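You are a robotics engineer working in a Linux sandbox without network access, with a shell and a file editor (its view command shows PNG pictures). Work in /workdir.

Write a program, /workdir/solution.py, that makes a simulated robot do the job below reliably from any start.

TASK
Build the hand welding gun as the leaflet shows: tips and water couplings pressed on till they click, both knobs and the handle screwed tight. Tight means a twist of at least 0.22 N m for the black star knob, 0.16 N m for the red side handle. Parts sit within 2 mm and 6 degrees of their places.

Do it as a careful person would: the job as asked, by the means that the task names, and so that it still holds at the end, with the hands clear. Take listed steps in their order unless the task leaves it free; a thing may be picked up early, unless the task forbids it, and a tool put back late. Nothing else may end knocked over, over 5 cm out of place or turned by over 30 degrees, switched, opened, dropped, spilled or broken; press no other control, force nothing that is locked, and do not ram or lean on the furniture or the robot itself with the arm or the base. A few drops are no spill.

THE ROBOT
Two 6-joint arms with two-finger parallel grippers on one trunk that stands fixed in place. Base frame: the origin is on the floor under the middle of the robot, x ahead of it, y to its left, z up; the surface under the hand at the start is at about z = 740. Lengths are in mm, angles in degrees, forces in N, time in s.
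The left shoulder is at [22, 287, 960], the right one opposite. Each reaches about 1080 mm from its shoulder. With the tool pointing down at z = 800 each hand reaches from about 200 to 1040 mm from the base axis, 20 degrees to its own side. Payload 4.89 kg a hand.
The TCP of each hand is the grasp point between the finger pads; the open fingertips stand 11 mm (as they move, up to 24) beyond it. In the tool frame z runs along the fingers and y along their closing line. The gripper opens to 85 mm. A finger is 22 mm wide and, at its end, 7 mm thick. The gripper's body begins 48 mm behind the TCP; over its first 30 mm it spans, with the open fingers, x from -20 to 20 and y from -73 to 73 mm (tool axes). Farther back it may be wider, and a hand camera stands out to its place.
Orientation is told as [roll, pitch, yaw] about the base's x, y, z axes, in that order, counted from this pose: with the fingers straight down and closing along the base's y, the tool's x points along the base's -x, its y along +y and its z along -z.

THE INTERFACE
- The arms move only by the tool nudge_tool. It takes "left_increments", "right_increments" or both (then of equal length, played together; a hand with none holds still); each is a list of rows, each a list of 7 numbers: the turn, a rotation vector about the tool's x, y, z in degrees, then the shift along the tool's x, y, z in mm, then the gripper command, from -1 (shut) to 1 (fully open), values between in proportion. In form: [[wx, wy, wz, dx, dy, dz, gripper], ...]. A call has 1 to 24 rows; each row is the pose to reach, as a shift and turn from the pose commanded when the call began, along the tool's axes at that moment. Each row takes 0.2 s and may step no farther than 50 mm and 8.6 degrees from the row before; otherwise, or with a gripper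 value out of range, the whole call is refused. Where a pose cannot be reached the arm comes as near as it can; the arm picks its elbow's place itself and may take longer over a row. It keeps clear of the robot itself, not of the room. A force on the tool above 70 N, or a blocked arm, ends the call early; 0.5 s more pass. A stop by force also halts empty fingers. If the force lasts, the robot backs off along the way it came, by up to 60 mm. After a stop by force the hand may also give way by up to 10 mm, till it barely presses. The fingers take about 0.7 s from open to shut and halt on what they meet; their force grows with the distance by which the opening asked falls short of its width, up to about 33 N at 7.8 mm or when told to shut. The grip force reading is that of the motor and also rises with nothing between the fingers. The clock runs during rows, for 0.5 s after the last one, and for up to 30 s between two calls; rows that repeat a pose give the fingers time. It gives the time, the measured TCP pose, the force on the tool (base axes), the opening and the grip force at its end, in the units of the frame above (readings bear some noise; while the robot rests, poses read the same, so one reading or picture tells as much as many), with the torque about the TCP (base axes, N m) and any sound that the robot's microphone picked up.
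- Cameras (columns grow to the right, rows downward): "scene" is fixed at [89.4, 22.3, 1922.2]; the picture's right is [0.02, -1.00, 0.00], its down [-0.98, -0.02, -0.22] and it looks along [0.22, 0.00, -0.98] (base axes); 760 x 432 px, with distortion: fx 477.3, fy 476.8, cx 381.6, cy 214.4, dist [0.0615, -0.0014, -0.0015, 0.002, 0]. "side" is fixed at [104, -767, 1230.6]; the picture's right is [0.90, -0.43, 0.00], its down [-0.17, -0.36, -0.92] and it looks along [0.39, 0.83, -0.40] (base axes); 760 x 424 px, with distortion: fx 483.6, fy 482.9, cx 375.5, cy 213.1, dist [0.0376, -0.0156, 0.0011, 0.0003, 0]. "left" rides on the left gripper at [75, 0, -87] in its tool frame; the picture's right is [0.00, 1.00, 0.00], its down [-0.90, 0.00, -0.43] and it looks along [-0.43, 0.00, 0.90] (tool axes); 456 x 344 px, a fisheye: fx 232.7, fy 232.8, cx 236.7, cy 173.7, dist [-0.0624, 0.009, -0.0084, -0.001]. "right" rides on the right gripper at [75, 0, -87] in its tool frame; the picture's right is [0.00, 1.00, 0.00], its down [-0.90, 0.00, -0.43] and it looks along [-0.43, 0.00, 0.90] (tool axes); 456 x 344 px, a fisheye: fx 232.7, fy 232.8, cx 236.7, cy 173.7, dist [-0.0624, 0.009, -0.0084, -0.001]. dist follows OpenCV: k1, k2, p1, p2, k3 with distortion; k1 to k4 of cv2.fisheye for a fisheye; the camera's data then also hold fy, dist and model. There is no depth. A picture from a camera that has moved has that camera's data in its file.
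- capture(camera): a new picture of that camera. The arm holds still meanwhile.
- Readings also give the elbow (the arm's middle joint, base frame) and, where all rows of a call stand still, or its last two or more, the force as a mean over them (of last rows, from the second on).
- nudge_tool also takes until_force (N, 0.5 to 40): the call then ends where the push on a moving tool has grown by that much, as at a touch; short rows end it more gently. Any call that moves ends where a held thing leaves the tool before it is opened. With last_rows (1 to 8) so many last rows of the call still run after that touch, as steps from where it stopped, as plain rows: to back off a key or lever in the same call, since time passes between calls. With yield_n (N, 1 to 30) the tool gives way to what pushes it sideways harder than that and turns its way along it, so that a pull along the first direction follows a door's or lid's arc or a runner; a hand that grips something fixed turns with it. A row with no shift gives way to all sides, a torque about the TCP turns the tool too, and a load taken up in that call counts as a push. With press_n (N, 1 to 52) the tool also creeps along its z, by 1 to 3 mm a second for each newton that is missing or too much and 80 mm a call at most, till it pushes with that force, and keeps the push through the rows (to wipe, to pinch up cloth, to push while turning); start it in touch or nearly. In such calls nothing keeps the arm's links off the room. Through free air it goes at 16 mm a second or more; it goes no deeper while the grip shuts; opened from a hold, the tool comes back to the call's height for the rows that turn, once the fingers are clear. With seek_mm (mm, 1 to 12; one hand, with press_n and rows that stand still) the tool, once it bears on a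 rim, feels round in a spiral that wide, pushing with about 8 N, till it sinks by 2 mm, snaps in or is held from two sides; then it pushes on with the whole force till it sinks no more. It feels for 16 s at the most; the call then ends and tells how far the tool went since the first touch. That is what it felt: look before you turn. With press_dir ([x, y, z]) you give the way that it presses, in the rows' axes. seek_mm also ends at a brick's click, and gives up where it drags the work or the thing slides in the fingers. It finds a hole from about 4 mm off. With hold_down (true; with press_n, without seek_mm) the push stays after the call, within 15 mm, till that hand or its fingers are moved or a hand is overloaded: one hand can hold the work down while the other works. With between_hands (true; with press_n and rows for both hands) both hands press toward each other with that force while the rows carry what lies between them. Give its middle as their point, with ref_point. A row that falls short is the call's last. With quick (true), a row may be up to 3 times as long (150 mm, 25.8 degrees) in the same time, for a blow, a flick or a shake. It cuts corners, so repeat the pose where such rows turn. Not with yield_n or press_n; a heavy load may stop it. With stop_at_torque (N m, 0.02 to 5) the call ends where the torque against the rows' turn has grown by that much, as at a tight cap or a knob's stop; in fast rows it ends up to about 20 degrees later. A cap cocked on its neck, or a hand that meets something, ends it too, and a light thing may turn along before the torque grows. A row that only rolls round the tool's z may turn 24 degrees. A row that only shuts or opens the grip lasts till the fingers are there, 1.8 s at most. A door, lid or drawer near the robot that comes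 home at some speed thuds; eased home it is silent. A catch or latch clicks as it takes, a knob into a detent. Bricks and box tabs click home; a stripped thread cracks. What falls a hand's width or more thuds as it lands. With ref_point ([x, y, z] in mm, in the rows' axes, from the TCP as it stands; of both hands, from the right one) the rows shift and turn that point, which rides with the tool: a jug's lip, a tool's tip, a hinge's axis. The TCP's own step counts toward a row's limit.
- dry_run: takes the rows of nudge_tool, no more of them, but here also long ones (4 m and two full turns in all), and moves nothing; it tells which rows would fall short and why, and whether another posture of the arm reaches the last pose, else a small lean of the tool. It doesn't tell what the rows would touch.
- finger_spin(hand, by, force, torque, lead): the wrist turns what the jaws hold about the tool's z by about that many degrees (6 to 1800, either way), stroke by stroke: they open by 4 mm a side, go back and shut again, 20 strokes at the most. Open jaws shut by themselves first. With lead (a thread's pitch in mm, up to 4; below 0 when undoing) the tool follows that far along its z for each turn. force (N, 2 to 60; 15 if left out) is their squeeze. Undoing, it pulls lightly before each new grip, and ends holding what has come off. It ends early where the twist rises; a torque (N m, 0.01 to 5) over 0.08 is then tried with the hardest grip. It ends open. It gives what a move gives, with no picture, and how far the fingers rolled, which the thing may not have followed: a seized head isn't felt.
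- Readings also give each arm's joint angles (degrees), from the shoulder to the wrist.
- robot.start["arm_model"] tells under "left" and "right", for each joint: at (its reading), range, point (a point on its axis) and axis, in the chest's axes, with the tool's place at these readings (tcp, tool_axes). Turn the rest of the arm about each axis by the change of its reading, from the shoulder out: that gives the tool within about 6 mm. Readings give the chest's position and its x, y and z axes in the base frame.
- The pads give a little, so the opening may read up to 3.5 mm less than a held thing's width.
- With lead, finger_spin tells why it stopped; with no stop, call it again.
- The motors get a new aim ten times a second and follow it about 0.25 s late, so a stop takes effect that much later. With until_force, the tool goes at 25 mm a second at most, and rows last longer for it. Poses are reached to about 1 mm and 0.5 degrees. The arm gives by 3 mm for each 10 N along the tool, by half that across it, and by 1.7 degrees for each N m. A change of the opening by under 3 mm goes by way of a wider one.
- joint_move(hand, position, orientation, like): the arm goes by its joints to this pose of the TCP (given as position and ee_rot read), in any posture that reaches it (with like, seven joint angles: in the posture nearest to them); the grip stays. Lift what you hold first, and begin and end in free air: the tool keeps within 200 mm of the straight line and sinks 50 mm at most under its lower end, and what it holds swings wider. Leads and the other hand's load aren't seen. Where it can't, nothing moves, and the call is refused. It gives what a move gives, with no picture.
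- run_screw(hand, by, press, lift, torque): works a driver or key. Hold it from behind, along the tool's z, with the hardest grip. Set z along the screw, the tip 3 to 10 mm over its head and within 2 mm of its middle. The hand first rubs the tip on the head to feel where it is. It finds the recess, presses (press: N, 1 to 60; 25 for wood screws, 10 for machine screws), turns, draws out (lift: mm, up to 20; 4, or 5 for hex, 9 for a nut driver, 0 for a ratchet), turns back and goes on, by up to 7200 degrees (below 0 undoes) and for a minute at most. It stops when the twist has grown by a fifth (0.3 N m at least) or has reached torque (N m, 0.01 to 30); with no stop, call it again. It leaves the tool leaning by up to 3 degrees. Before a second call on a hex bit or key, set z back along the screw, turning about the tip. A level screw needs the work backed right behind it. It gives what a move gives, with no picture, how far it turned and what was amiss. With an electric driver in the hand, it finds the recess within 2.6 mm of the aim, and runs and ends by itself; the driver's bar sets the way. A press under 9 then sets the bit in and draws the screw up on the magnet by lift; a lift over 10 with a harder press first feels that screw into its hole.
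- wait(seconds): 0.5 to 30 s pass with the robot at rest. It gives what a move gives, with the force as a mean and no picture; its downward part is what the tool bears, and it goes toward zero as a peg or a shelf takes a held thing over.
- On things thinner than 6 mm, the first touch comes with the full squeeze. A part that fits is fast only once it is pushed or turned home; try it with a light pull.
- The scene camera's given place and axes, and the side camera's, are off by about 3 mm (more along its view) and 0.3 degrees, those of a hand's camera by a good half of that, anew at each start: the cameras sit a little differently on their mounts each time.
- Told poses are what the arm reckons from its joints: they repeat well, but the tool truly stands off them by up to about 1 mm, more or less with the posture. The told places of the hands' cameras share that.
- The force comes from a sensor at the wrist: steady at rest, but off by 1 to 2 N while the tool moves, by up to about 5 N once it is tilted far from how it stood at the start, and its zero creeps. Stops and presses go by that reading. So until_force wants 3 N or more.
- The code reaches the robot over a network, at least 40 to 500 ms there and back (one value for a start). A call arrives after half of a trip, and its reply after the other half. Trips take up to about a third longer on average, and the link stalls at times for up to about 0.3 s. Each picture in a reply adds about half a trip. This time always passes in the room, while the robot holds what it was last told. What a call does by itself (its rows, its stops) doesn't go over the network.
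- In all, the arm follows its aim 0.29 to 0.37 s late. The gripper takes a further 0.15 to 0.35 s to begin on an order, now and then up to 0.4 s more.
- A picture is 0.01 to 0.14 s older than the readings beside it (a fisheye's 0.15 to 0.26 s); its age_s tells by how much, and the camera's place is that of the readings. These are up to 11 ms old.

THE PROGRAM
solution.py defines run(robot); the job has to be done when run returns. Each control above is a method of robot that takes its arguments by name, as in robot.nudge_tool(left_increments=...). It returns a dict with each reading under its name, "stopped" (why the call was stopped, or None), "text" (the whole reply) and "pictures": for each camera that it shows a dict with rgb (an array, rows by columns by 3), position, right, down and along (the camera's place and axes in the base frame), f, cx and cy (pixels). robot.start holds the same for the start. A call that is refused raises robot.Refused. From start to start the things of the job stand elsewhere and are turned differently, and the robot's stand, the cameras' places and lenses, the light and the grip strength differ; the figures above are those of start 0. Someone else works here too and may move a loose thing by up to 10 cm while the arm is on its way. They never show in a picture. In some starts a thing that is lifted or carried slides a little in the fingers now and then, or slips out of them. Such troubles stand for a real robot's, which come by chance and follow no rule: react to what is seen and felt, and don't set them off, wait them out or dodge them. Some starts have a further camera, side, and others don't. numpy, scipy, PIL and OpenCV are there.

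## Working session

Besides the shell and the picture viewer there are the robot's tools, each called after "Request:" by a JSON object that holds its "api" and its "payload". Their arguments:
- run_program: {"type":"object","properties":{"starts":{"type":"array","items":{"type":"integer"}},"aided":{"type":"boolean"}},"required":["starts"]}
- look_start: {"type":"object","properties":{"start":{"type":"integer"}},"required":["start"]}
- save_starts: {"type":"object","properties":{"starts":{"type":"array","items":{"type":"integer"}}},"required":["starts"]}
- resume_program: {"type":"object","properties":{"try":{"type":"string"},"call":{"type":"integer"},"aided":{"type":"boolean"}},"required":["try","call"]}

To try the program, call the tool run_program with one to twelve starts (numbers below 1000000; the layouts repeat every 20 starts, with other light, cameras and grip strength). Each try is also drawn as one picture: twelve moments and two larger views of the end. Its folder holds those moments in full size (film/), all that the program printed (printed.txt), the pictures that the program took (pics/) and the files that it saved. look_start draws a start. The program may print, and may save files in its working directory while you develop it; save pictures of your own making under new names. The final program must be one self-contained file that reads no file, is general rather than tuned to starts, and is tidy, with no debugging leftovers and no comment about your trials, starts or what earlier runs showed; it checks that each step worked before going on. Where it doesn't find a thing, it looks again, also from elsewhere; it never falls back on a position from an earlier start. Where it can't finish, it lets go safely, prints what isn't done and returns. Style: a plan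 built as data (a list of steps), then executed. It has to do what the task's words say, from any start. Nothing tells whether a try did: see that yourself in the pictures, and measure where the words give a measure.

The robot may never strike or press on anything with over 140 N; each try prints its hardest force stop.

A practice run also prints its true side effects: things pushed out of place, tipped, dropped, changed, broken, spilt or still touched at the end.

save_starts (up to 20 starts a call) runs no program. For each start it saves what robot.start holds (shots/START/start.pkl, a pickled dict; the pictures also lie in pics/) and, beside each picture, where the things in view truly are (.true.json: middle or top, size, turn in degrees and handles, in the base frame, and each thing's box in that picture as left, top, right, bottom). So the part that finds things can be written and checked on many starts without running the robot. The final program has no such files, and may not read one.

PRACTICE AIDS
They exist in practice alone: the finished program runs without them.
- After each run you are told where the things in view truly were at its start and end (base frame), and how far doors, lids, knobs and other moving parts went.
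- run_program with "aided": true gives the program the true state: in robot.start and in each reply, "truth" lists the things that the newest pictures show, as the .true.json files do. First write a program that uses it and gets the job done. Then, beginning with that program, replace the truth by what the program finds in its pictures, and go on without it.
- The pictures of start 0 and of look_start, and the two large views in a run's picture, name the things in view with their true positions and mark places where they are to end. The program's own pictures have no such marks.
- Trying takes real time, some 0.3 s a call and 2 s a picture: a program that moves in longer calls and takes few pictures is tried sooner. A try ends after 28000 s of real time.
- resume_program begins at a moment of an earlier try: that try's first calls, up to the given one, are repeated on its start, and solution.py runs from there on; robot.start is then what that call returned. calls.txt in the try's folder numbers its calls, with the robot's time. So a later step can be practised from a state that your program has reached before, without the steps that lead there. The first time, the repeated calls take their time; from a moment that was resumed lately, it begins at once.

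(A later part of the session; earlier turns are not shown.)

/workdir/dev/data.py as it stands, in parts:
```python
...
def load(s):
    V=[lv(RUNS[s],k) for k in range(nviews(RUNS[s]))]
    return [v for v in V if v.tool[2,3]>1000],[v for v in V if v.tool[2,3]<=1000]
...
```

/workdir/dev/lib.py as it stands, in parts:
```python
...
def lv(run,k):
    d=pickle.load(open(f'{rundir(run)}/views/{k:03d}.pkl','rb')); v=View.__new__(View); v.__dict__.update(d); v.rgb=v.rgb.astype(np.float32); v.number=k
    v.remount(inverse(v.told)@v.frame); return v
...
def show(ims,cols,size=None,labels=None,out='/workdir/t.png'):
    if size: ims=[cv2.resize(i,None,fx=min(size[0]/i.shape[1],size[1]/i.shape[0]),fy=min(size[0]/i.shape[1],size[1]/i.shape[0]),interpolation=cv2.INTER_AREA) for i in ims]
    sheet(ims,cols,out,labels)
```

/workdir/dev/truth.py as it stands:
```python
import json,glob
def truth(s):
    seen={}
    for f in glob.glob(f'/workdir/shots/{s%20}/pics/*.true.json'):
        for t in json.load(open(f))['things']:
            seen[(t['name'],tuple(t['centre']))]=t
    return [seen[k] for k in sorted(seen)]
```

```bash
cd /workdir/src; cat i_work.py
```

```text
# ------------------------------------------------------------------ handling the parts

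RUN_UP = 15.0       # how far before its seat a tip is lined up
DETOUR = 9.0        # what it is worth, in the planner's costs, to avoid setting a part down on the way


class Missing(Trouble):
    def __init__(self, kind, near):
        super().__init__(f"the {kind.name} is not where it was")
        self.kind, self.near = kind, near


class Fitter(Scene):
    def __init__(self, robot, plan):
        super().__init__(robot)
        self.plan = plan
        self.shunned = []           # tool poses that turned out badly
        self.width = 0.0            # opening of the fingers on the load

    # ---- deciding

    def planner(self, thing, arms, extra=()):
        obstacles = self.things(thing) + list(extra)
        return Planner(obstacles, {arm: float(arm is not self.active) for arm in arms}, self.shunned)

    def fitting_arms(self):
        return [arm for arm in self.arms if arm.jig is not None]

    def way_to_seat(self, planner, thing, task, limit=np.inf):
        seat = self.jig.frame @ task.seat
        run_up = RUN_UP * seat[:3, 2] if task.kind is TIP else None
        return planner.way(thing, task.kind.alike(seat), run_up, task.means == "screw", limit)

    def free_spots(self, thing):
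        """Places on the bench with room all round, now and when the gun is built; the handiest first."""
        gun = [Thing(task.kind, self.jig.frame @ task.seat) for task in self.plan]
        ground = Ground(self.things(thing) + gun)
        spots = apply(self.jig.frame, list(itertools.product(range(-520, 521, 40), range(-220, 121, 34), (0,))))
        disc = np.array([(*p, 0.0) for share in (0.2, 0.4, 0.6, 0.8, 1) for p in arc(0, 0, share, count=round(30 * share))])
        spots = [(*spot[:2], TABLE) for spot in spots]
        spots = [np.array(spot) for spot in spots if ground.headroom(spot + disc * (thing.kind.radius + 22), 15) >= 0
                 and apply(inverse(self.jig.frame), spot)[1] - thing.kind.radius > -265]
        return sorted(spots, key=lambda spot: np.linalg.norm(spot - thing.middle) + sum(
            2 * max(0, abs(np.linalg.norm((spot - arm.base)[:2]) - 590) - 210) for arm in self.arms))

    def resting_poses(self, kind, spot, rest):
        frame = kind.rests[rest]
        frame = shifted(frame, -apply(frame, kind.middle) * (1, 1, 0))
        return [flat(*spot, yaw) @ frame for yaw in range(0, 360, 15)]

    def detour(self, thing, task):
        """The cost and the poses of a place to set a thing down, from which it is easier to mount."""
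        planner, fitter = self.planner(thing, self.arms), self.planner(thing, self.fitting_arms())
        best = (np.inf, None)
        for count, spot in enumerate(self.free_spots(thing)[:24]):
            if best[0] < DETOUR + count / 2:
                break
            poses = self.resting_poses(thing.kind, spot, 0)
            onward = [self.way_to_seat(fitter, Thing(thing.kind, frame), task, DETOUR)
                      for frame in poses[::2 if thing.kind.period_at(poses[0]) == 360 else 24]]
            if any(onward):
                least = min(way.cost for way in onward if way)
                good = [way.take.part for way in onward if way and way.cost < least + 1.5]
                goals = good if len(onward) > 1 else poses
                way = planner.way(thing, goals, limit=best[0] - least - DETOUR)
                if way:
                    best = (DETOUR + way.cost + least, goals)
        return best

    def tidy_away(self, thing):
        """Moves a part to a free place, turning it as near to upright as one grip allows."""
        planner, spots = self.planner(thing, self.arms), self.free_spots(thing)[:12]
        for rest, spot in itertools.product(range(len(thing.kind.rests)), spots):
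            goals = self.resting_poses(thing.kind, spot, rest)
            if planner.way(thing, goals):
                return self.restage(thing, goals)
        raise Trouble(f"the {thing.kind.name} cannot be gripped where it lies")

    def uncover(self, task, taken):
        """Moves away the parts that the next one would shut in."""
        part = Thing(task.kind, self.jig.frame @ task.seat)
        for thing in list(self.loose):
            if thing is not taken and np.linalg.norm(thing.middle - part.middle) < task.kind.radius + thing.kind.radius + 50:
                now, later = (self.planner(thing, self.arms, extra).way(thing) for extra in ((), (part,)))
                if now and (later is None or later.cost > now.cost + 4):
                    log("uncovering", thing.kind.name)
                    self.tidy_away(thing)

    def free_up(self, thing):
        """Moves the neighbour that keeps the fingers off a part, or else the part itself."""
        if self.planner(thing, self.arms).way(thing):
            return self.tidy_away(thing)
        for other in sorted(self.loose, key=lambda other: np.linalg.norm(other.middle - thing.middle))[1:4]:
            obstacles = [third for third in self.things(thing) if third is not other]
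            if Planner(obstacles, dict.fromkeys(self.arms, 0), self.shunned).way(thing):
                return self.tidy_away(other)
        return self.drag_clear(thing)

    def drag_clear(self, thing):
        """Slides a long part by one of its ends to where the fingers can get at its middle."""
        planner, options = self.planner(thing, self.arms), []

        def choose(shift, arms):
            return self.planner(thing, arms).way(thing, [shifted(thing.frame, shift)], -shift / 2, dragging=True)

        for distance, yaw in itertools.product((30, 55, 80), range(0, 360, 30)):
            shift = turn(yaw * UP) @ (distance, 0, 0)
            swept = apply(thing.frame, thing.kind.skin) + np.linspace(0.2, 1, 8)[:, None, None] * shift
            if planner.ground.headroom(swept.reshape(-1, 3), 3) > -1:
                onward = planner.way(Thing(thing.kind, shifted(thing.frame, shift)))
                way = onward and choose(shift, self.arms)
                if way:
                    options.append((way.cost + onward.cost + distance / 50, shift))
        if not options:
            raise Trouble(f"the {thing.kind.name} cannot be gripped where it lies")
        _, shift = min(options, key=lambda option: option[0])
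        log("dragging", shift)
        way = self.grasp(thing, functools.partial(choose, shift))
        way.arm.move(shifted(way.arm.aim, shift), stride=6)
        self.leave(way.arm, thing, way.put)

    # ---- taking and letting go

    def checked(self, choose):
        """The best way that choose gives and the robot confirms as within its reach."""
        for _ in range(12):
            way = choose()
            if way is None:
                break
            self.use(way.arm)
            blocked = [berth.tool for berth in (way.take, way.put)
                       if not way.arm.would_reach([shifted(berth.tool, 70 * UP), berth.tool])]
            if not blocked:
                return way
            log("out of reach", blocked)
            self.shunned += [(way.arm.side, tool) for tool in blocked]
        raise Trouble("no way to take hold")

    def grasp(self, thing, choose):
        """Looks closely at a part and closes the fingers on it; choose(arms) plans the way."""
        for _ in range(4):
            way = self.checked(lambda: choose(self.arms))
            arm, expected = way.arm, thing.middle
            log("way", thing.kind.name, arm.side, way.cost, way.hold.cost, way.take.cost, way.put.cost, lean_of(way.take.tool), way.take.opening)
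            lookout = self.raised(arm, way.take.tool @ pose((0, 0, -50)), FULLY_OPEN, 15, 15)
            self.travel(arm, shifted(lookout, max(0, -100 * lookout[2, 0]) * UP), FULLY_OPEN)
            if not self.check_on(thing, arm.look()):
                self.loose.remove(thing)
                raise Missing(thing.kind, thing.middle)
            if np.linalg.norm(thing.middle - expected) < 8 and choose([arm]):
                break
        way = self.checked(lambda: choose([arm]))
        self.travel(arm, self.raised(arm, way.take.tool, way.take.opening), way.take.opening)
        if arm.feel(way.take.tool, 4) > 2:
            self.shunned.append((arm.side, way.take.tool))
            raise Trouble(f"the fingers met something beside the {thing.kind.name}")
        frame, support = refit(thing, [arm.look()], self.things(thing), 2)
        log("between", frame[:3, 3] - thing.frame[:3, 3], support)
        if support < 0.35 or not is_near(frame, thing.frame, 3, 8):
            raise Trouble(f"the {thing.kind.name} is not between the fingers")
        arm.grip(0)
        if abs(arm.opening - way.hold.width) > 3.5:
            self.shunned.append((arm.side, way.take.tool))
            arm.grip(way.take.opening)
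            raise Trouble(f"the fingers missed the {thing.kind.name}")
        self.loose.remove(thing)
        held = inverse(arm.tool) @ way.take.part
        planned = inverse(way.hold.frame)
        self.load, self.width = Thing(thing.kind, pose((held[0, 3], planned[1, 3], held[2, 3]), planned[:3, :3])), arm.opening
        return way

    def take(self, thing, choose):
        way = self.grasp(thing, choose)
        log("held", self.load.kind.name, self.load.frame[:3].ravel().round(4).tolist())
        way.arm.move(shifted(way.arm.aim, 25 * UP), stride=8)
        self.gauge(way.arm, way.arm.look())
        return way

    def gauge(self, arm, view):
        """Measures how the load sits in the fingers; it may have slid."""
        if abs(arm.opening - self.width) > 4:
            raise Trouble(f"the {self.load.kind.name} has left the fingers")
        shape, guess = self.load.kind.shape, arm.tool @ self.load.frame
        about = arm.tool @ pose((0, 0, reach_of_fingers(self.width) - 6))
        firm, support = fit(shape, guess, [view], (1, 1, 0, 0, 0, 0.7), 3, about)
        loose, better = fit(shape, guess, [view], (0.5, 1, 4, 0, 5 * (self.load.kind.radius > 30), 1), 8, about)
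        def six(frame):
            change = inverse(about) @ frame @ inverse(guess) @ about
            return np.r_[change[:3, 3], turn_of(change)]
        log("gauge", six(firm), round(support, 2), six(loose), round(better, 2))
        self.load.frame = inverse(arm.tool) @ (loose if better > max(support + 0.15, 0.5) else firm if support > 0.4 else guess)

    def let_go(self, arm, opening):
        """Opens the fingers, lifts the hand clear and looks back."""
        self.load = None
        arm.grip(opening)
        arm.move(shifted(arm.aim, 55 * UP), stride=14)
        return arm.look()

    def leave(self, arm, thing, berth):
        """Lets go of a part that rests on the bench."""
        view = self.let_go(arm, berth.opening)
        thing.frame = berth.part
        self.loose.append(thing)
        self.check_on(thing, view)

    def set_down(self, arm, thing, berth):
        self.travel(arm, self.raised(arm, berth.part @ inverse(self.load.frame)))
        self.gauge(arm, arm.look())
        tool = berth.part @ inverse(self.load.frame)
        arm.move(self.raised(arm, tool, room=6, margin=1), stride=10)
        arm.feel(shifted(tool, -6 * UP), 3.5)
        self.leave(arm, thing, berth)

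    def restage(self, thing, goals):
        way = self.take(thing, lambda arms: self.planner(thing, arms).way(thing, goals))
        self.set_down(way.arm, thing, way.put)

    # ---- mounting

    def line_up(self, arm, seat, run_up):
        """Brings the load just above its seat; gives the tool's pose for the seat, as measured from there."""
        self.travel(arm, self.raised(arm, shifted(seat, run_up) @ inverse(self.load.frame), room=7, margin=4))
        view = arm.look()
        self.gauge(arm, view)
        blockers = [(thing.kind.shape, thing.frame) for thing in self.things(self.jig)[len(self.fixed):][:len(self.mounted)]]
        blockers.append((self.load.kind.shape, arm.tool @ self.load.frame))
        jig, support = fit(JIG.shape, arm.jig, [view], (1, 1, 0, 0, 0, 0), 3, pose(seat[:3, 3]), blockers)
        log("jig", jig[:3, 3] - arm.jig[:3, 3], support)
        if support > 0.5:
            seat = jig @ inverse(arm.jig) @ seat
        tool = seat @ inverse(self.load.frame)
        arm.move(self.raised(arm, shifted(tool, run_up), room=6, margin=4), stride=10)
        return tool

    def lay(self, arm, seat, task):
        """Lowers the load over its studs or into its hole, feeling round for them if it catches."""
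        for _ in range(3):
            tool = self.line_up(arm, seat, np.zeros(3))
            arm.feel(shifted(tool, -2.5 * UP))
            log("landed", arm.position - tool[:3, 3])
            for _ in range(2):
                if arm.position[2] - tool[2, 3] > 2:
                    arm.press(-UP, 8, seek_mm=4)
                    log("sought", arm.position - tool[:3, 3])
            if arm.position[2] - tool[2, 3] < 2:
                return
        raise Trouble(f"the {task.kind.name} does not go down to its seat")

    def screw(self, arm, seat, task):
        """Sets the load on its thread and turns it until it is tight."""
        tool = self.line_up(arm, seat, np.zeros(3))
        arm.feel(shifted(tool, -2.5 * UP))
        log("landed", arm.position - tool[:3, 3])
        if arm.position[2] - tool[2, 3] > 9:
            arm.press(-UP, 6, seek_mm=3)
            log("sought", arm.position - tool[:3, 3])
        if arm.position[2] - tool[2, 3] > 9:
            raise Trouble(f"the {task.kind.name} does not find its thread")
        for _ in range(4):
            arm.spin(by=1800, force=20, torque=1.6 * task.twist, lead=1.25)
            log("spun", arm.position - tool[:3, 3])
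            if arm.stopped:
                break

    def click(self, arm, seat, task):
        """Pushes the load on until it is heard to snap in."""
        inward = -seat[:3, 2]
        run_up = -RUN_UP * inward if task.kind is TIP else np.zeros(3)
        tool = self.line_up(arm, seat, run_up)
        if task.kind is TIP and arm.feel(shifted(tool, run_up), 4) > 2:
            raise Trouble("the tip met something on its way down")
        arm.feel(shifted(tool, 2 * inward))
        log("landed", arm.position - tool[:3, 3])
        snapped = arm.heard("snap", "click")
        if (tool[:3, 3] - arm.position) @ inward > 8:
            arm.press(inward, 8, seek_mm=3)
            log("sought", arm.position - tool[:3, 3])
            snapped |= arm.heard("snap", "click")
        for force in (12, 17, 23, 30, 38):
            if snapped:
                return
            arm.press(inward, force, rows=2)
            snapped = arm.heard("snap", "click")
            log("pressed", force, arm.position - tool[:3, 3], snapped)
        if not snapped:
            raise Trouble(f"the {task.kind.name} does not snap in")

    def mount(self, task):
        """One try at a step of the plan."""
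        spares = [thing for thing in self.loose if thing.kind is task.kind] or [self.search(task.kind)]
        ways = [(self.way_to_seat(self.planner(thing, self.fitting_arms()), thing, task), thing) for thing in spares]
        way, thing = min(ways, key=lambda pair: pair[0].cost if pair[0] else np.inf)
        self.uncover(task, thing)
        if way is None or way.cost > DETOUR + 2:
            cost, goals = self.detour(thing, task)
            log("detour", cost, way and way.cost)
            if goals and (way is None or cost < way.cost):
                self.restage(thing, goals)
            elif way is None:
                self.free_up(thing)
        way = self.take(thing, lambda arms: self.way_to_seat(
            self.planner(thing, [arm for arm in arms if arm.jig is not None]), thing, task))
        arm, seat = way.arm, way.put.part
        getattr(self, task.means)(arm, seat, task)
        view = self.let_go(arm, way.put.opening)
        part = Thing(task.kind, seat)
        frame, support = refit(part, [view], self.things(), 2)
        log("placed", frame[:3, 3] - seat[:3, 3], yaw_of(frame @ inverse(seat)), support)
        self.mounted.append((task.kind, inverse(self.jig.frame) @ seat))

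    def recover(self, trouble):
        """Gets the hand empty and clear, and finds a part that was lost."""
        arm, lost = self.active, trouble if isinstance(trouble, Missing) else None
        if self.load and abs(arm.opening - self.width) > 4:
            lost, self.load = Missing(self.load.kind, arm.position), None
        arm.move(self.raised(arm, arm.aim, room=25, margin=2), stride=12)
        if self.load:
            thing = Thing(self.load.kind, arm.tool @ self.load.frame)
            planner, hold = self.planner(thing, [arm]), Hold(0, inverse(self.load.frame), round(self.width, 1))
            berths = (planner.berth(arm, hold, self.resting_poses(thing.kind, spot, rest), 0)
                      for rest in range(len(thing.kind.rests)) for spot in self.free_spots(thing)[:20])
            berth = next(filter(None, berths), None)
            if berth is None:
                raise Trouble(f"there is no place to put the {thing.kind.name} down")
            self.set_down(arm, thing, berth)
        if lost:
            self.search(lost.kind, lost.near)

    def carry_out(self, task):
        trouble = None
        for _ in range(7):
            try:
                if trouble:
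                    self.recover(trouble)
                return self.mount(task)
            except Trouble as latest:
                log("TROUBLE", latest)
                trouble = latest
        raise trouble
```

```bash
cd /workdir/dev; cat lg.sh sv.py lib.py | head -80; ./lg.sh 17:48 | sed -n '/tip on the long/,$p' | cut -c1-230 | head -90
```

```text
#!/bin/bash
# lg.sh run[:start]
r=${1%%:*}; s='*'; [[ $1 == *:* ]] && s=${1##*:}
cat /workdir/runs/$(printf %03d $r)_start$s/log.txt | sed -e 's/stopped in row \([0-9]*\) (\w* hand): the force on the tool changed by as much as was asked.*/TOUCH\1/' -e 's/\[ */[/g' -e 's/  */ /g'
from lib import *
# sv.py run cols scale k...
run,cols,sc=sys.argv[1],int(sys.argv[2]),float(sys.argv[3]); ks=[]
for a in sys.argv[4:]:
    ks+=list(range(int(a.split('-')[0]),int(a.split('-')[1])+1)) if '-' in a else [int(a)]
ks=[k for k in ks if k<nviews(run)]
show([draw(lv(run,k),sc=sc) for k in ks],cols,labels=ks)
import sys,glob,pickle,time
sys.path.insert(0,'/workdir/dev')
for _f in sorted(glob.glob('/workdir/src/[a-y]*.py')): exec(compile(open(_f).read(),_f,'exec'))
from sheet import sheet
from truth import truth
np.set_printoptions(precision=2,suppress=True,linewidth=200)
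def rundir(n):
    r,_,s=str(n).partition(':'); return sorted(glob.glob(f'/workdir/runs/{int(r):03d}_start{s or "*"}'))[0]
def lv(run,k):
    d=pickle.load(open(f'{rundir(run)}/views/{k:03d}.pkl','rb')); v=View.__new__(View); v.__dict__.update(d); v.rgb=v.rgb.astype(np.float32); v.number=k
    v.remount(inverse(v.told)@v.frame); return v
def nviews(run): return len(glob.glob(f'{rundir(run)}/views/*.pkl'))
def old(c,opening=85.):
    tool=pose(c['pose'][0],c['pose'][1]); return View(c,tool,opening,np.eye(4))
def draw(v,items=(),sc=2,crop=None,mask=False):
    im=cv2.resize(v.rgb.astype(np.uint8),None,fx=sc,fy=sc,interpolation=cv2.INTER_CUBIC); allp=[]
    if mask:
        cs,_=cv2.findContours(cv2.resize(v.clear,None,fx=sc,fy=sc,interpolation=cv2.INTER_NEAREST),cv2.RETR_LIST,cv2.CHAIN_APPROX_NONE); cv2.drawContours(im,cs,-1,(255,0,255),1)
    for shape,P,*col in items:
        _,px,_=visible_edges(shape,v,inverse(v.frame)@P,()); allp.append(px)
        for p in px: cv2.circle(im,tuple(np.round((p+.5)*sc*8-4).astype(int)),8,col[0] if col else (0,255,0),-1,cv2.LINE_AA,3)
    if crop is not None and len(allp[0]):
        lo=np.maximum(allp[0].min(0)-crop,0)*sc; hi=(allp[0].max(0)+crop)*sc; im=im[int(lo[1]):int(hi[1]),int(lo[0]):int(hi[0])]
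    return im
def show(ims,cols,size=None,labels=None,out='/workdir/t.png'):
    if size: ims=[cv2.resize(i,None,fx=min(size[0]/i.shape[1],size[1]/i.shape[0]),fy=min(size[0]/i.shape[1],size[1]/i.shape[0]),interpolation=cv2.INTER_AREA) for i in ims]
    sheet(ims,cols,out,labels)
== tip on the long arm
way tip left 3.05 1.0 0.04 2.01 0.0 31.8
 #371 t=957.0 l p=[335.7 138.7 827. ] r=[0.0, 0.1, -0.8] F=[-0.3 -0.2 -0.2] T=[0. -0.02 0.01] w=85.1 g=0.0
 view 105
close look tip [(array([-0.13, -0.66, 0. ]), array([-1. , -0.04, 0. ]), -177.6307207530844, 0.24558280060670973)]
 #375 t=961.5 l p=[335. 137.6 784.7] r=[-0.1, -0.2, 2.2] F=[-0.5 -1.4 0.5] T=[0.16 -0.06 0.02] w=31.7 g=0.1
 #376 t=962.9 l p=[335. 137.4 777.5] r=[-0.1, -0.2, 2.2] F=[-0.5 -1.1 0.6] T=[0.12 -0.06 0.03] w=31.7 g=0.0
 view 106
between [0.78 -0.21 0. ] 0.63
 #378 t=964.6 l p=[335.2 137.3 777.4] r=[0.1, 0.2, 2.2] F=[-0.2 -0.1 0.2] T=[-0.02 -0.01 0.01] w=15.8 g=24.0
held tip [-0.0, 0.0, 1.0, -11.765, 0.0, 1.0, 0.0, 0.0, -1.0, 0.0, -0.0, 21.3593]
 #379 t=966.4 l p=[334.6 137.7 801.8] r=[0.1, 0.3, 2.2] F=[-0.2 -1.2 0.1] T=[0.13 0. 0.01] w=15.8 g=23.7
 view 107
gauge [-1.33 0.18 -0. -0. 0. 0.01] 0.72 [0.01 0.42 -2.27 -0. 0. -0.21] 0.89
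 #381 t=969.7 l p=[501.9 101.4 812.3] r=[0.0, 0.1, 0.1] F=[-0.3 -0.8 -0.1] T=[0.07 -0.03 0.02] w=15.8 g=23.6
 view 108
gauge [0.76 -0.18 0. 0. 0. -0.07] 0.58 [0.13 -0.29 0.92 0. 0. -0.06] 0.55
jig [0.05 -0.51 0. ] 0.7
 #383 t=971.2 l p=[502.5 100.6 811.2] r=[0.0, 0.1, -0.4] F=[-0.5 -0.9 -0.1] T=[0.07 -0.04 0.01] w=15.8 g=23.9
 #384 t=972.4 l p=[502.6 100.7 810.2] r=[0.0, 0.1, -0.4] F=[-0.5 -0.9 -0.1] T=[0.09 -0.04 0.01] w=15.8 g=23.9
 #385 t=973.9 l p=[511.6 100.6 810.1] r=[0.0, -0.1, -0.4] F=[3.2 -1.3 -1.4] T=[0.07 -0.01 0.01] w=15.5 g=24.2 TOUCH4
landed [-5.73 -0.04 0.27]
 #386 t=975.0 l p=[515.3 100.5 810.2] r=[0.0, 0.5, -0.4] F=[-8.3 -0.8 2.8] T=[0.02 0.12 0.02] w=15.5 g=24.2 heard: snap
pressed 12 [-2.03 -0.14 0.37] True
 #387 t=976.8 l p=[515.4 100.5 810.2] r=[0.0, 0.5, -0.4] F=[-0.4 -0.6 0.3] T=[0.04 -0.03 0.01] w=24.1 g=0.0
 #388 t=978.6 l p=[517.4 100.8 864.7] r=[0.2, -0.2, -0.4] F=[-0.1 -1.1 0.3] T=[0.11 0. 0.01] w=24.1 g=0.1
 view 109
placed [-1.58 -0.28 0. ] 0.51 0.69
== tip on the short arm
way tip left 4.52 2.5 0.01 2.01 0.0 31.8
 #392 t=983.1 l p=[340.7 181.3 827.6] r=[-0.2, 0.2, -0.4] F=[-0.1 -1.3 0.6] T=[0.14 0. 0. ] w=85.1 g=0.1
 view 110
close look tip [(array([0.32, 0.16, 0. ]), array([-1., -0., 0.]), -179.86079222088196, 0.22712690436671695)]
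 #396 t=987.5 l p=[327.1 182.2 784.9] r=[0.2, 0.0, 0.1] F=[-0.4 -0.9 0.5] T=[0.09 -0.03 0.01] w=31.7 g=0.0
 #397 t=988.8 l p=[327.6 181.6 777.6] r=[0.2, 0.0, 0.1] F=[-0.2 -1.6 0.3] T=[0.19 0. 0.02] w=31.7 g=0.1
 view 111
between [-0.94 0.06 0. ] 0.58
 #399 t=990.4 l p=[327.6 181.6 777.6] r=[0.2, 0.0, 0.1] F=[-0.1 -0.9 0.2] T=[0.1 0.02 0.01] w=15.5 g=23.8
held tip [-0.0, 0.0, 1.0, -17.9994, 0.0, 1.0, 0.0, 0.0, -1.0, 0.0, -0.0, 21.6009]
 #400 t=992.2 l p=[327.3 181.9 802.5] r=[0.2, 0.0, 0.1] F=[-0.4 -0.9 0. ] T=[0.1 -0.05 0. ] w=15.5 g=23.3
 view 112
gauge [0.27 0.46 0. 0. -0. 0. ] 0.64 [0.12 0.56 0.19 -0. 0. -0.12] 0.65
 #402 t=998.4 l p=[467.5 111.4 840. ] r=[0.2, 0.0, -158.5] F=[-0.3 -0.5 0.5] T=[0.01 -0.04 0.02] w=15.5 g=23.9
 #403 t=1000.4 l p=[485.8 101.8 812.7] r=[0.2, 0.0, -179.7] F=[-0.8 -0.8 0.3] T=[0.09 -0.09 0.02] w=15.5 g=23.5
 view 113
gauge [0.73 0.21 0. -0. -0. 0.11] 0.57 [-0.09 2.91 -0.14 -0. -0. -0.4 ] 0.52
jig [-0.46 -0.09 0. ] 0.72
 #405 t=1001.9 l p=[484.9 102.3 812.6] r=[0.2, 0.0, -179.7] F=[-0.4 -1.3 -0.5] T=[0.15 -0.05 0.01] w=15.5 g=24.1
 #406 t=1003.0 l p=[484.9 102.3 812.5] r=[0.2, 0.0, -179.7] F=[-0.4 -1.1 -0.4] T=[0.12 -0.04 0.01] w=15.5 g=23.0
 #407 t=1004.3 l p=[480.5 102.3 812.4] r=[0.1, 0.0, -179.7] F=[-0.4 -1.2 -0.1] T=[0.14 -0.03 0.01] w=15.5 g=23.8 TOUCH3
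landed [10.69 0.28 0.06]
 #408 t=1021.7 l p=[479.6 103.5 809.8] r=[-0.6, 0.5, -179.9] F=[7.5 0.3 3.3] T=[0.06 -0.15 0.01] w=15.5 g=23.5 the left tool went since the first touch: [-0.4, 1.2, -2.8]
sought [9.79 1.48 -2.54]
 #409 t=1022.9 l p=[479.4 103.4 809.5] r=[-0.1, 0.9, -179.8] F=[11.1 0.7 1.7] T=[0.06 -0.26 -0.01] w=15.5 g=23.8
pressed 12 [9.59 1.38 -2.84] False
 #410 t=1024.0 l p=[478.3 103.3 809.4] r=[-0.2, 0.9, -179.8] F=[11.6 0.5 0.3] T=[0.17 -0.32 -0.01] w=15.5 g=23.7
pressed 17 [8.49 1.28 -2.94] False
 #411 t=1025.2 l p=[477.9 103.2 809.9] r=[-0.1, 1.6, -179.8] F=[21.7 -0.4 -1.8] T=[0.16 -0.52 0.01] w=15.5 g=23.8
pressed 23 [8.09 1.18 -2.44] False
 #412 t=1026.3 l p=[477.5 103. 810.2] r=[-0.1, 2.0, -179.7] F=[27.6 -0.2 -0.8] T=[0.09 -0.65 -0.01] w=15.5 g=23.7
pressed 30 [7.69 0.98 -2.14] False
 #413 t=1027.5 l p=[477.2 102.9 811. ] r=[0.1, 2.5, -179.6] F=[36. -1.6 -3.6] T=[0. -0.94 0.03] w=15.5 g=24.4
pressed 38 [7.39 0.88 -1.34] False
TROUBLE the tip does not snap in
 #414 t=1029.3 l p=[465. 102.7 847.7] r=[-0.1, 0.0, -179.9] F=[-0.7 -1.2 -0.6] T=[0.14 -0.08 0. ] w=15.5 g=24.3
TROUBLE there is no place to put the tip down
 #415 t=1031.5 l p=[465. 102.8 851.9] r=[-0.1, 0.1, -179.9] F=[-0.7 -1. -0.1] T=[0.11 -0.08 0. ] w=15.5 g=23.8
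TROUBLE there is no place to put the tip down
 #416 t=1033.5 l p=[464.9 102.8 851.8] r=[-0.1, 0.1, -179.9] F=[-0.5 -0.9 -0.4] T=[0.1 -0.06 0.02] w=15.5 g=23.4
TROUBLE there is no place to put the tip down
 #417 t=1035.6 l p=[464.9 102.8 851.8] r=[-0.1, 0.1, -179.9] F=[-0.8 -1. -0.2] T=[0.09 -0.1 0.02] w=15.5 g=23.9
TROUBLE there is no place to put the tip down
 #418 t=1037.4 l p=[465. 102.8 851.8] r=[-0.1, 0.1, -179.9] F=[-0.7 -0.8 -0.3] T=[0.07 -0.08 0.01] w=15.5 g=23.7
TROUBLE there is no place to put the tip down
 #419 t=1039.6 l p=[464.9 102.8 851.8] r=[-0.1, 0.1, -179.9] F=[-0.8 -0.8 -0.3] T=[0.07 -0.1 0.02] w=15.5 g=23.8
TROUBLE there is no place to put the tip down
 #420 t=1046.7 l p=[272.7 675.4 1012.9] r=[-0.2, 0.0, -21.9] F=[-0.1 -0.6 0.1] T=[0.05 0. 0.01] w=85.1 g=0.1
 #421 t=1048.4 l p=[201.3 719.6 1039.7] r=[0.1, 0.1, -0.1] F=[-0.1 -1.1 -0.3] T=[0.12 0. 0.01] w=85.1 g=0.1
```

```bash
cd /workdir/dev; python3 sv.py 17:48 2 2 108 109 113; ./lg.sh 17:50 | sed -n '/tip on the short/,$p' | cut -c1-200 | head -40; ./lg.sh 17:45 | sed -n '/tip on the long/,/side handle/p' | cut -c1-200
```

```text
== tip on the short arm
way tip right 4.59 2.5 0.05 2.04 0.0 31.8
 #531 t=1174.5 r p=[342.1 181.2 827.1] r=[-0.1, 0.3, -0.7] F=[-0.6 0.8 -0.2] T=[-0.09 -0.09 0. ] w=85.1 g=0.1
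 view 151
close look tip [(array([-1.63, -0.45, 0. ]), array([-1. , -0.08, 0. ]), -175.1750508398325, 0.20011282915889755)]
 #535 t=1179.1 r p=[327.7 180.2 785. ] r=[0.3, -0.2, 4.9] F=[-0.5 0.5 -0.3] T=[-0.07 -0.06 0. ] w=32.6 g=0.2
 #536 t=1180.5 r p=[327.8 180.4 777.6] r=[-0.2, -0.1, 4.9] F=[-0.4 0.5 0.1] T=[-0.08 -0.05 0. ] w=32.6 g=0.1
 view 152
between [-1.07 -0.16 0. ] 0.57
 #538 t=1182.2 r p=[327.8 180.9 778. ] r=[0.0, -0.1, 4.8] F=[-1.1 3. 0.1] T=[-0.03 -0.1 -0.02] w=15.5 g=38.8
held tip [-0.0, 0.0, 1.0, -17.4665, 0.0, 1.0, 0.0, 0.0, -1.0, 0.0, -0.0, 22.0305]
 #539 t=1183.9 r p=[327.8 180. 802.4] r=[-0.2, -0.1, 4.9] F=[-0.3 0.3 -0.6] T=[-0.05 -0.04 -0.03] w=15.5 g=38.9
 view 153
gauge [0.27 0.29 0. -0. -0. 0.02] 0.49 [-0.14 -0.5 2.18 0. -0. 0.02] 0.63
 #541 t=1190.2 r p=[471.7 107.6 839.6] r=[-0.2, 0.1, 165.3] F=[-0.9 0.4 -0.2] T=[-0.07 -0.14 0. ] w=15.5 g=39.2
 #542 t=1192.0 r p=[484.5 100.9 812.6] r=[-0.2, -0.1, 179.7] F=[-0.3 0.8 0.3] T=[-0.1 -0.03 0. ] w=15.5 g=38.6
 view 154
gauge [0.39 0.11 0. -0. 0. -0.13] 0.47 [0.01 0.47 -2.62 -0. 0. -0.01] 0.65
jig [-0.04 -0.04 0. ] 0.69
 #544 t=1193.5 r p=[484.6 100.9 811.5] r=[-0.2, -0.1, 179.7] F=[-0.9 1. -0.3] T=[-0.12 -0.11 0. ] w=15.5 g=38.6
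 #545 t=1194.6 r p=[484.6 101.2 809.9] r=[-0.2, -0.1, 179.7] F=[-0.1 0.9 -0.1] T=[-0.13 -0.01 0.01] w=15.5 g=39.0
 #546 t=1195.9 r p=[480.9 100.8 809.8] r=[-0.2, 0.3, 179.7] F=[0.7 1. 0.3] T=[-0.16 -0.04 -0.01] w=15.5 g=39.0 TOUCH3
landed [11.54 -0.34 -0.13]
 #547 t=1213.2 r p=[480.4 98. 809.2] r=[0.5, 0.7, 179.9] F=[7.8 2.8 -2.4] T=[-0.02 -0.25 -0.07] w=15.5 g=38.3 the right tool went since the first touch: [-0.2, -3.1, -0.4]
sought [11.04 -3.14 -0.73]
 #548 t=1214.4 r p=[480.3 97.6 809.6] r=[-0.1, 0.9, 179.7] F=[12.6 1.5 -1.6] T=[-0.11 -0.31 -0.04] w=15.5 g=38.2
pressed 12 [10.94 -3.54 -0.33] False
 #549 t=1215.6 r p=[480.2 97.1 810. ] r=[-0.1, 1.1, 179.7] F=[15. 1.2 0. ] T=[-0.05 -0.36 -0.04] w=15.5 g=39.0
pressed 17 [10.84 -4.04 0.07] False
 #550 t=1216.7 r p=[479. 97.1 810. ] r=[-0.1, 1.5, 179.6] F=[21.7 2.2 -1. ] T=[-0.08 -0.51 -0.06] w=15.5 g=38.8
pressed 23 [9.64 -4.04 0.07] False
 #551 t=1217.9 r p=[477.8 97.2 810.1] r=[0.0, 1.7, 179.7] F=[26. 0.4 -1.7] T=[-0.16 -0.58 -0.02] w=15.5 g=38.3
pressed 30 [8.44 -3.94 0.17] False
 #552 t=1219.0 r p=[477.4 97.2 810.6] r=[-0.1, 2.4, 179.6] F=[36.2 0.5 -4.2] T=[-0.14 -0.89 -0.04] w=15.5 g=38.5
pressed 38 [8.04 -3.94 0.67] False
TROUBLE the tip does not snap in
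 #553 t=1220.9 r p=[465.4 97.8 846.6] r=[0.0, 0.1, 179.9] F=[-0.4 0.9 -0.3] T=[-0.12 -0.05 -0.02] w=15.5 g=39.1
TROUBLE there is no place to put the tip down
 #554 t=1223.0 r p=[465.2 97.8 849.3] r=[0.0, 0.2, 179.9] F=[-0.6 0.2 -0.6] T=[-0.04 -0.09 -0.03] w=15.5 g=39.1
TROUBLE there is no place to put the tip down
== tip on the long arm
way tip right 5.74 2.5 0.82 2.42 0.0 31.8
 #389 t=989.3 r p=[393.9 -13.4 827.7] r=[-0.1, 0.0, 179.6] F=[-0.5 0.5 0.6] T=[-0.1 -0.07 0. ] w=84.7 g=0.1
 view 111
close look tip [(array([-1.38, 0.31, 0. ]), array([-1., -0., 0.]), -179.93023346095322, 0.21296261442514422)]
 #393 t=997.7 r p=[380. -12.9 799. ] r=[-0.2, 0.0, 7.4] F=[-0.7 -0.1 -0.1] T=[-0.01 -0.11 0. ] w=31.4 g=0.0
 #394 t=999.0 r p=[379.8 -12.8 785. ] r=[-0.2, 0.0, 0.2] F=[-1. 0.2 0.6] T=[-0.06 -0.14 0. ] w=31.4 g=0.1
 #395 t=1000.3 r p=[379.7 -13. 777.5] r=[-0.2, 0.0, 0.2] F=[-1.1 0.4 0.1] T=[-0.09 -0.16 0.02] w=31.4 g=0.0
 view 112
between [-1.33 0.61 0. ] 0.49
 #397 t=1001.9 r p=[379.8 -12.8 777.6] r=[-0.2, 0.0, 0.2] F=[-0.2 1.5 -0.2] T=[-0.09 -0.05 0.02] w=15.9 g=44.0
held tip [-0.0, 0.0, 1.0, -17.5633, 0.0, 1.0, 0.0, 0.0, -1.0, 0.0, -0.0, 21.6005]
 #398 t=1003.5 r p=[380.1 -12.9 802.2] r=[-0.2, 0.0, 0.2] F=[-0.6 0. -0.3] T=[-0.02 -0.08 0. ] w=15.9 g=44.1
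 view 113
gauge [1.2 0.26 0. 0. -0. -0.03] 0.83 [0.43 0.24 1.15 -0. -0. -0.03] 0.8
 #400 t=1006.8 r p=[547.2 -49. 810.3] r=[0.0, -0.2, -0.2] F=[-0.6 0.8 -0.3] T=[-0.14 -0.09 0.02] w=15.9 g=43.9
 view 114
gauge [-0.38 0.07 0. 0. 0. -0.04] 0.6 [0.1 0.08 -0.77 0. 0. -0.07] 0.64
jig [0.01 0.27 0. ] 0.67
 #402 t=1008.2 r p=[547.3 -49. 810.5] r=[0.0, -0.1, -0.2] F=[-0.5 0.8 -0.2] T=[-0.14 -0.08 0.02] w=15.9 g=43.6
 #403 t=1009.3 r p=[547.3 -49. 810.5] r=[0.0, -0.1, -0.2] F=[-0.5 0.6 -0.1] T=[-0.11 -0.07 0.01] w=15.9 g=43.3
 #404 t=1010.6 r p=[553.7 -48.9 811.1] r=[-0.1, -0.2, -0.3] F=[0.1 0.3 -0.7] T=[-0.1 -0.02 0. ] w=15.9 g=43.8 TOUCH4
landed [-8.23 0.38 0.86]
 #405 t=1017.9 r p=[561.3 -49.4 812. ] r=[0.2, 1.0, -0.5] F=[-0.2 -1. 0.5] T=[0. -0.03 -0.01] w=15.9 g=43.9 the right tool went since the first touch: [5.6, -0.1, 0.7] heard: snap stopped in row 4 (ri
sought [-0.63 -0.12 1.76]
 #406 t=1019.1 r p=[561.3 -49.4 812.1] r=[0.2, 1.0, -0.5] F=[-0.8 -0.1 0.2] T=[-0.01 -0.12 0. ] w=24.1 g=0.1
 #407 t=1020.8 r p=[560.9 -49.7 866.4] r=[0.2, 1.0, -0.5] F=[-0.3 0.9 0.2] T=[-0.16 -0.04 0.01] w=24.1 g=0.0
 view 115
placed [-0.49 0.24 0. ] 0.39 0.56
== tip on the short arm
way tip right 3.07 1.0 0.04 2.03 0.0 31.8
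 #411 t=1025.2 r p=[382.6 31.3 827.2] r=[-0.3, 0.0, 2.4] F=[-0.6 0.5 0.4] T=[-0.09 -0.08 0.01] w=85.1 g=0.0
 view 116
close look tip [(array([5.15, 1.2 , 0. ]), array([1. , 0.01, 0. ]), 0.46532679876981253, 0.22945668412969664)]
 #415 t=1029.4 r p=[387.9 31.8 785.3] r=[-0.3, 0.0, 0.3] F=[-0.5 0.8 0. ] T=[-0.12 -0.07 0.01] w=32.6 g=0.0
 #416 t=1030.6 r p=[387.8 31.6 776.9] r=[-0.3, 0.0, 0.3] F=[-0.6 0.4 0.8] T=[-0.07 -0.08 0.02] w=32.6 g=0.1
 view 117
between [0.21 0.38 0. ] 0.63
 #418 t=1032.2 r p=[387.8 31.5 776.9] r=[0.2, 0.1, 0.3] F=[-0.4 0.5 -0.1] T=[-0.09 -0.05 0.01] w=15.9 g=43.6
held tip [-0.0, 0.0, -1.0, 12.2915, 0.0, 1.0, 0.0, 0.0, 1.0, 0.0, -0.0, 20.9216]
 #419 t=1033.9 r p=[387.9 31.6 801.5] r=[0.2, 0.1, 0.3] F=[-0.4 -0.5 0.1] T=[0.05 -0.05 0. ] w=15.9 g=44.0
 view 118
gauge [-0.57 0.17 -0. -0. -0. 0.09] 0.66 [-0.05 0.18 -0.87 -0. -0. 0.14] 0.66
 #421 t=1037.2 r p=[530.8 -48.7 810.7] r=[0.2, 0.1, 0.3] F=[-0.7 0.8 0.4] T=[-0.14 -0.1 0.01] w=15.5 g=43.9
 view 119
gauge [0.22 -0.19 0. 0. 0. 0.21] 0.65 [0.18 -0.22 0.05 0. -0. 0.35] 0.65
jig [-0.09 -0.12 0. ] 0.73
 #423 t=1038.4 r p=[530.8 -48.8 809.3] r=[0.2, 0.1, 0.3] F=[-0.3 -0.1 0.5] T=[-0.01 -0.04 0.02] w=15.5 g=43.7
 #424 t=1039.5 r p=[530.8 -48.8 809.3] r=[0.2, 0.1, 0.3] F=[-0.4 -0.2 0.5] T=[0.01 -0.06 0.01] w=15.5 g=44.2
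 #425 t=1040.9 r p=[522.9 -49. 809.9] r=[0.2, 0.1, 0.3] F=[-1.6 0. 2.7] T=[-0.03 -0.14 0.01] w=15.5 g=44.3 TOUCH4
landed [7.4 0.25 0.33]
 #426 t=1041.9 r p=[519.2 -49.1 810.3] r=[0.2, -0.4, 0.2] F=[7.9 0.8 0.6] T=[-0.01 -0.17 -0.01] w=15.5 g=44.0
pressed 12 [3.7 0.15 0.73] False
 #427 t=1043.0 r p=[516.1 -49.3 810.1] r=[0.2, -0.4, 0.2] F=[8. 1.1 -0.1] T=[-0.03 -0.18 -0.01] w=15.5 g=43.8
pressed 17 [0.6 -0.05 0.53] False
 #428 t=1044.1 r p=[514.2 -49.4 810.4] r=[0.3, -0.9, 0.1] F=[16.2 2. -1.5] T=[0.04 -0.31 -0.08] w=15.5 g=43.7 heard: snap
pressed 23 [-1.3 -0.15 0.83] True
 #429 t=1045.8 r p=[514.2 -49.4 810.4] r=[0.3, -0.9, 0.0] F=[-0.1 0.2 0.5] T=[-0.03 -0.01 -0.01] w=24.1 g=0.1
 #430 t=1047.5 r p=[509.1 -49. 864.5] r=[0.2, -0.2, 0.5] F=[-0.3 0.7 -0.1] T=[-0.12 -0.05 0.01] w=24.1 g=0.1
 view 120
placed [0.38 -0.1 0. ] 0.12 0.59
== side handle
```

View /workdir/t.png

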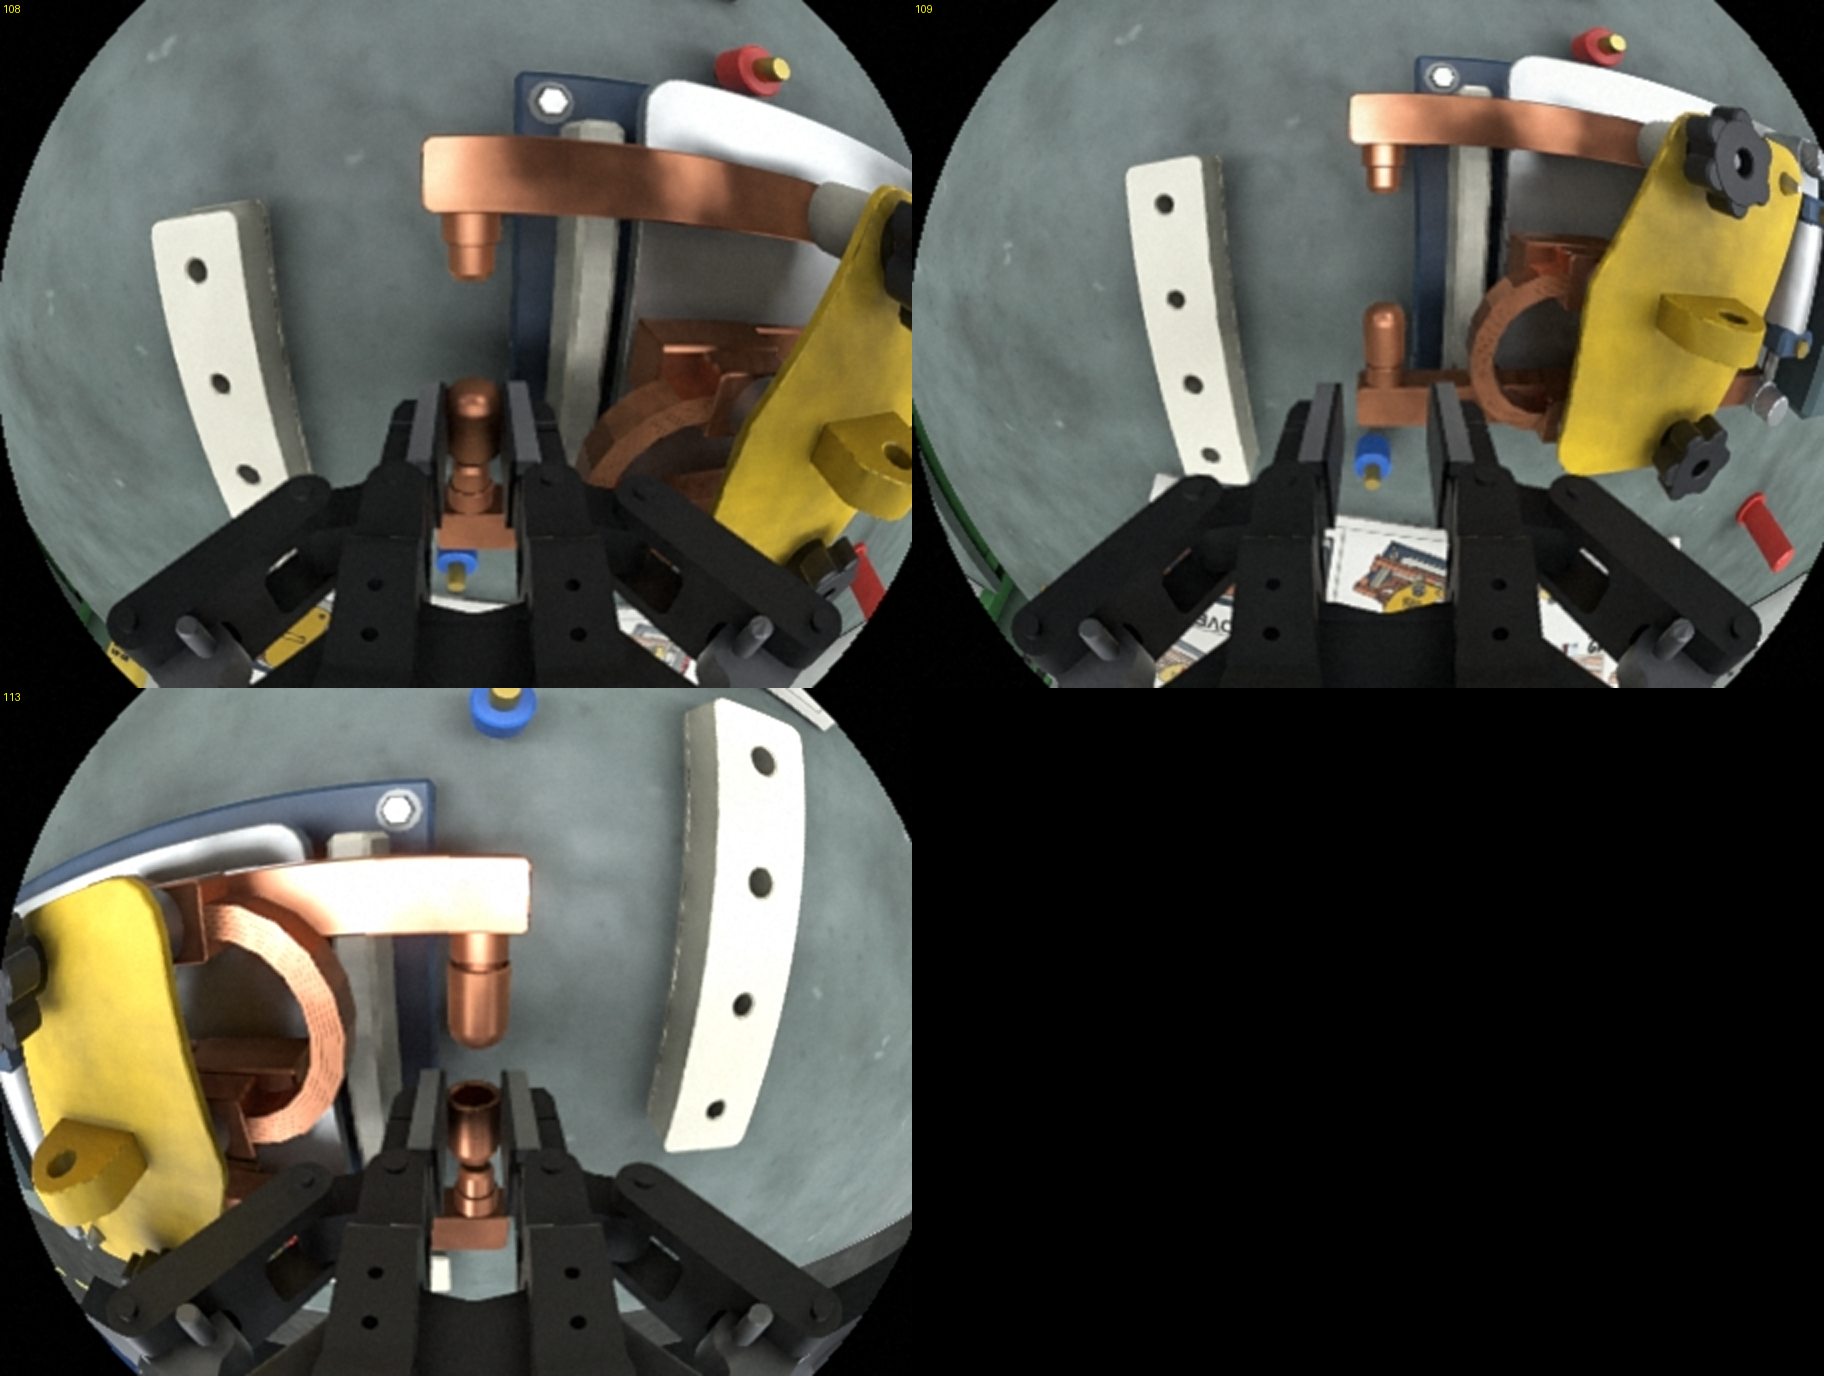

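```bash
cd /workdir/dev; cat > t20.py <<'E'
from lib import *
ims=[];lab=[]
for run,ks in (('17:48',(105,106,107,110,111,112)),('17:50',(146,147,149,151,152,153)),('17:45',(111,112,113,116,117,118))):
    for k in ks:
        v=lv(run,k); im=cv2.resize(v.rgb.astype(np.uint8)[110:270,168:308],None,fx=2.2,fy=2.2,interpolation=cv2.INTER_CUBIC); ims.append(im); lab.append(f'{run} {k}')
show(ims,6,labels=lab)
E
python3 t20.py; cat truth.py; python3 - <<'E'
import json
d=json.load(open('/workdir/shots/0/pics/000_scene.true.json')) if __import__('os').path.exists('/workdir/shots/0/pics/000_scene.true.json') else None
import glob; print(glob.glob('/workdir/shots/0/*')+glob.glob('/workdir/shots/0/*/*'))
E
```

```text
import json,glob
def truth(s):
    seen={}
    for f in glob.glob(f'/workdir/shots/{s%20}/pics/*.true.json'):
        for t in json.load(open(f))['things']:
            seen[(t['name'],tuple(t['centre']))]=t
    return [seen[k] for k in sorted(seen)]
['/workdir/shots/0/start.pkl', '/workdir/shots/0/pics', '/workdir/shots/0/pics/000_scene.png', '/workdir/shots/0/pics/000_left.json', '/workdir/shots/0/pics/000_left.png', '/workdir/shots/0/pics/000_side.true.json', '/workdir/shots/0/pics/000_scene.json', '/workdir/shots/0/pics/000_scene.true.json', '/workdir/shots/0/pics/000_right.true.json', '/workdir/shots/0/pics/000_right.png', '/workdir/shots/0/pics/000_left.true.json', '/workdir/shots/0/pics/000_side.json', '/workdir/shots/0/pics/000_right.json', '/workdir/shots/0/pics/000_side.png']
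```

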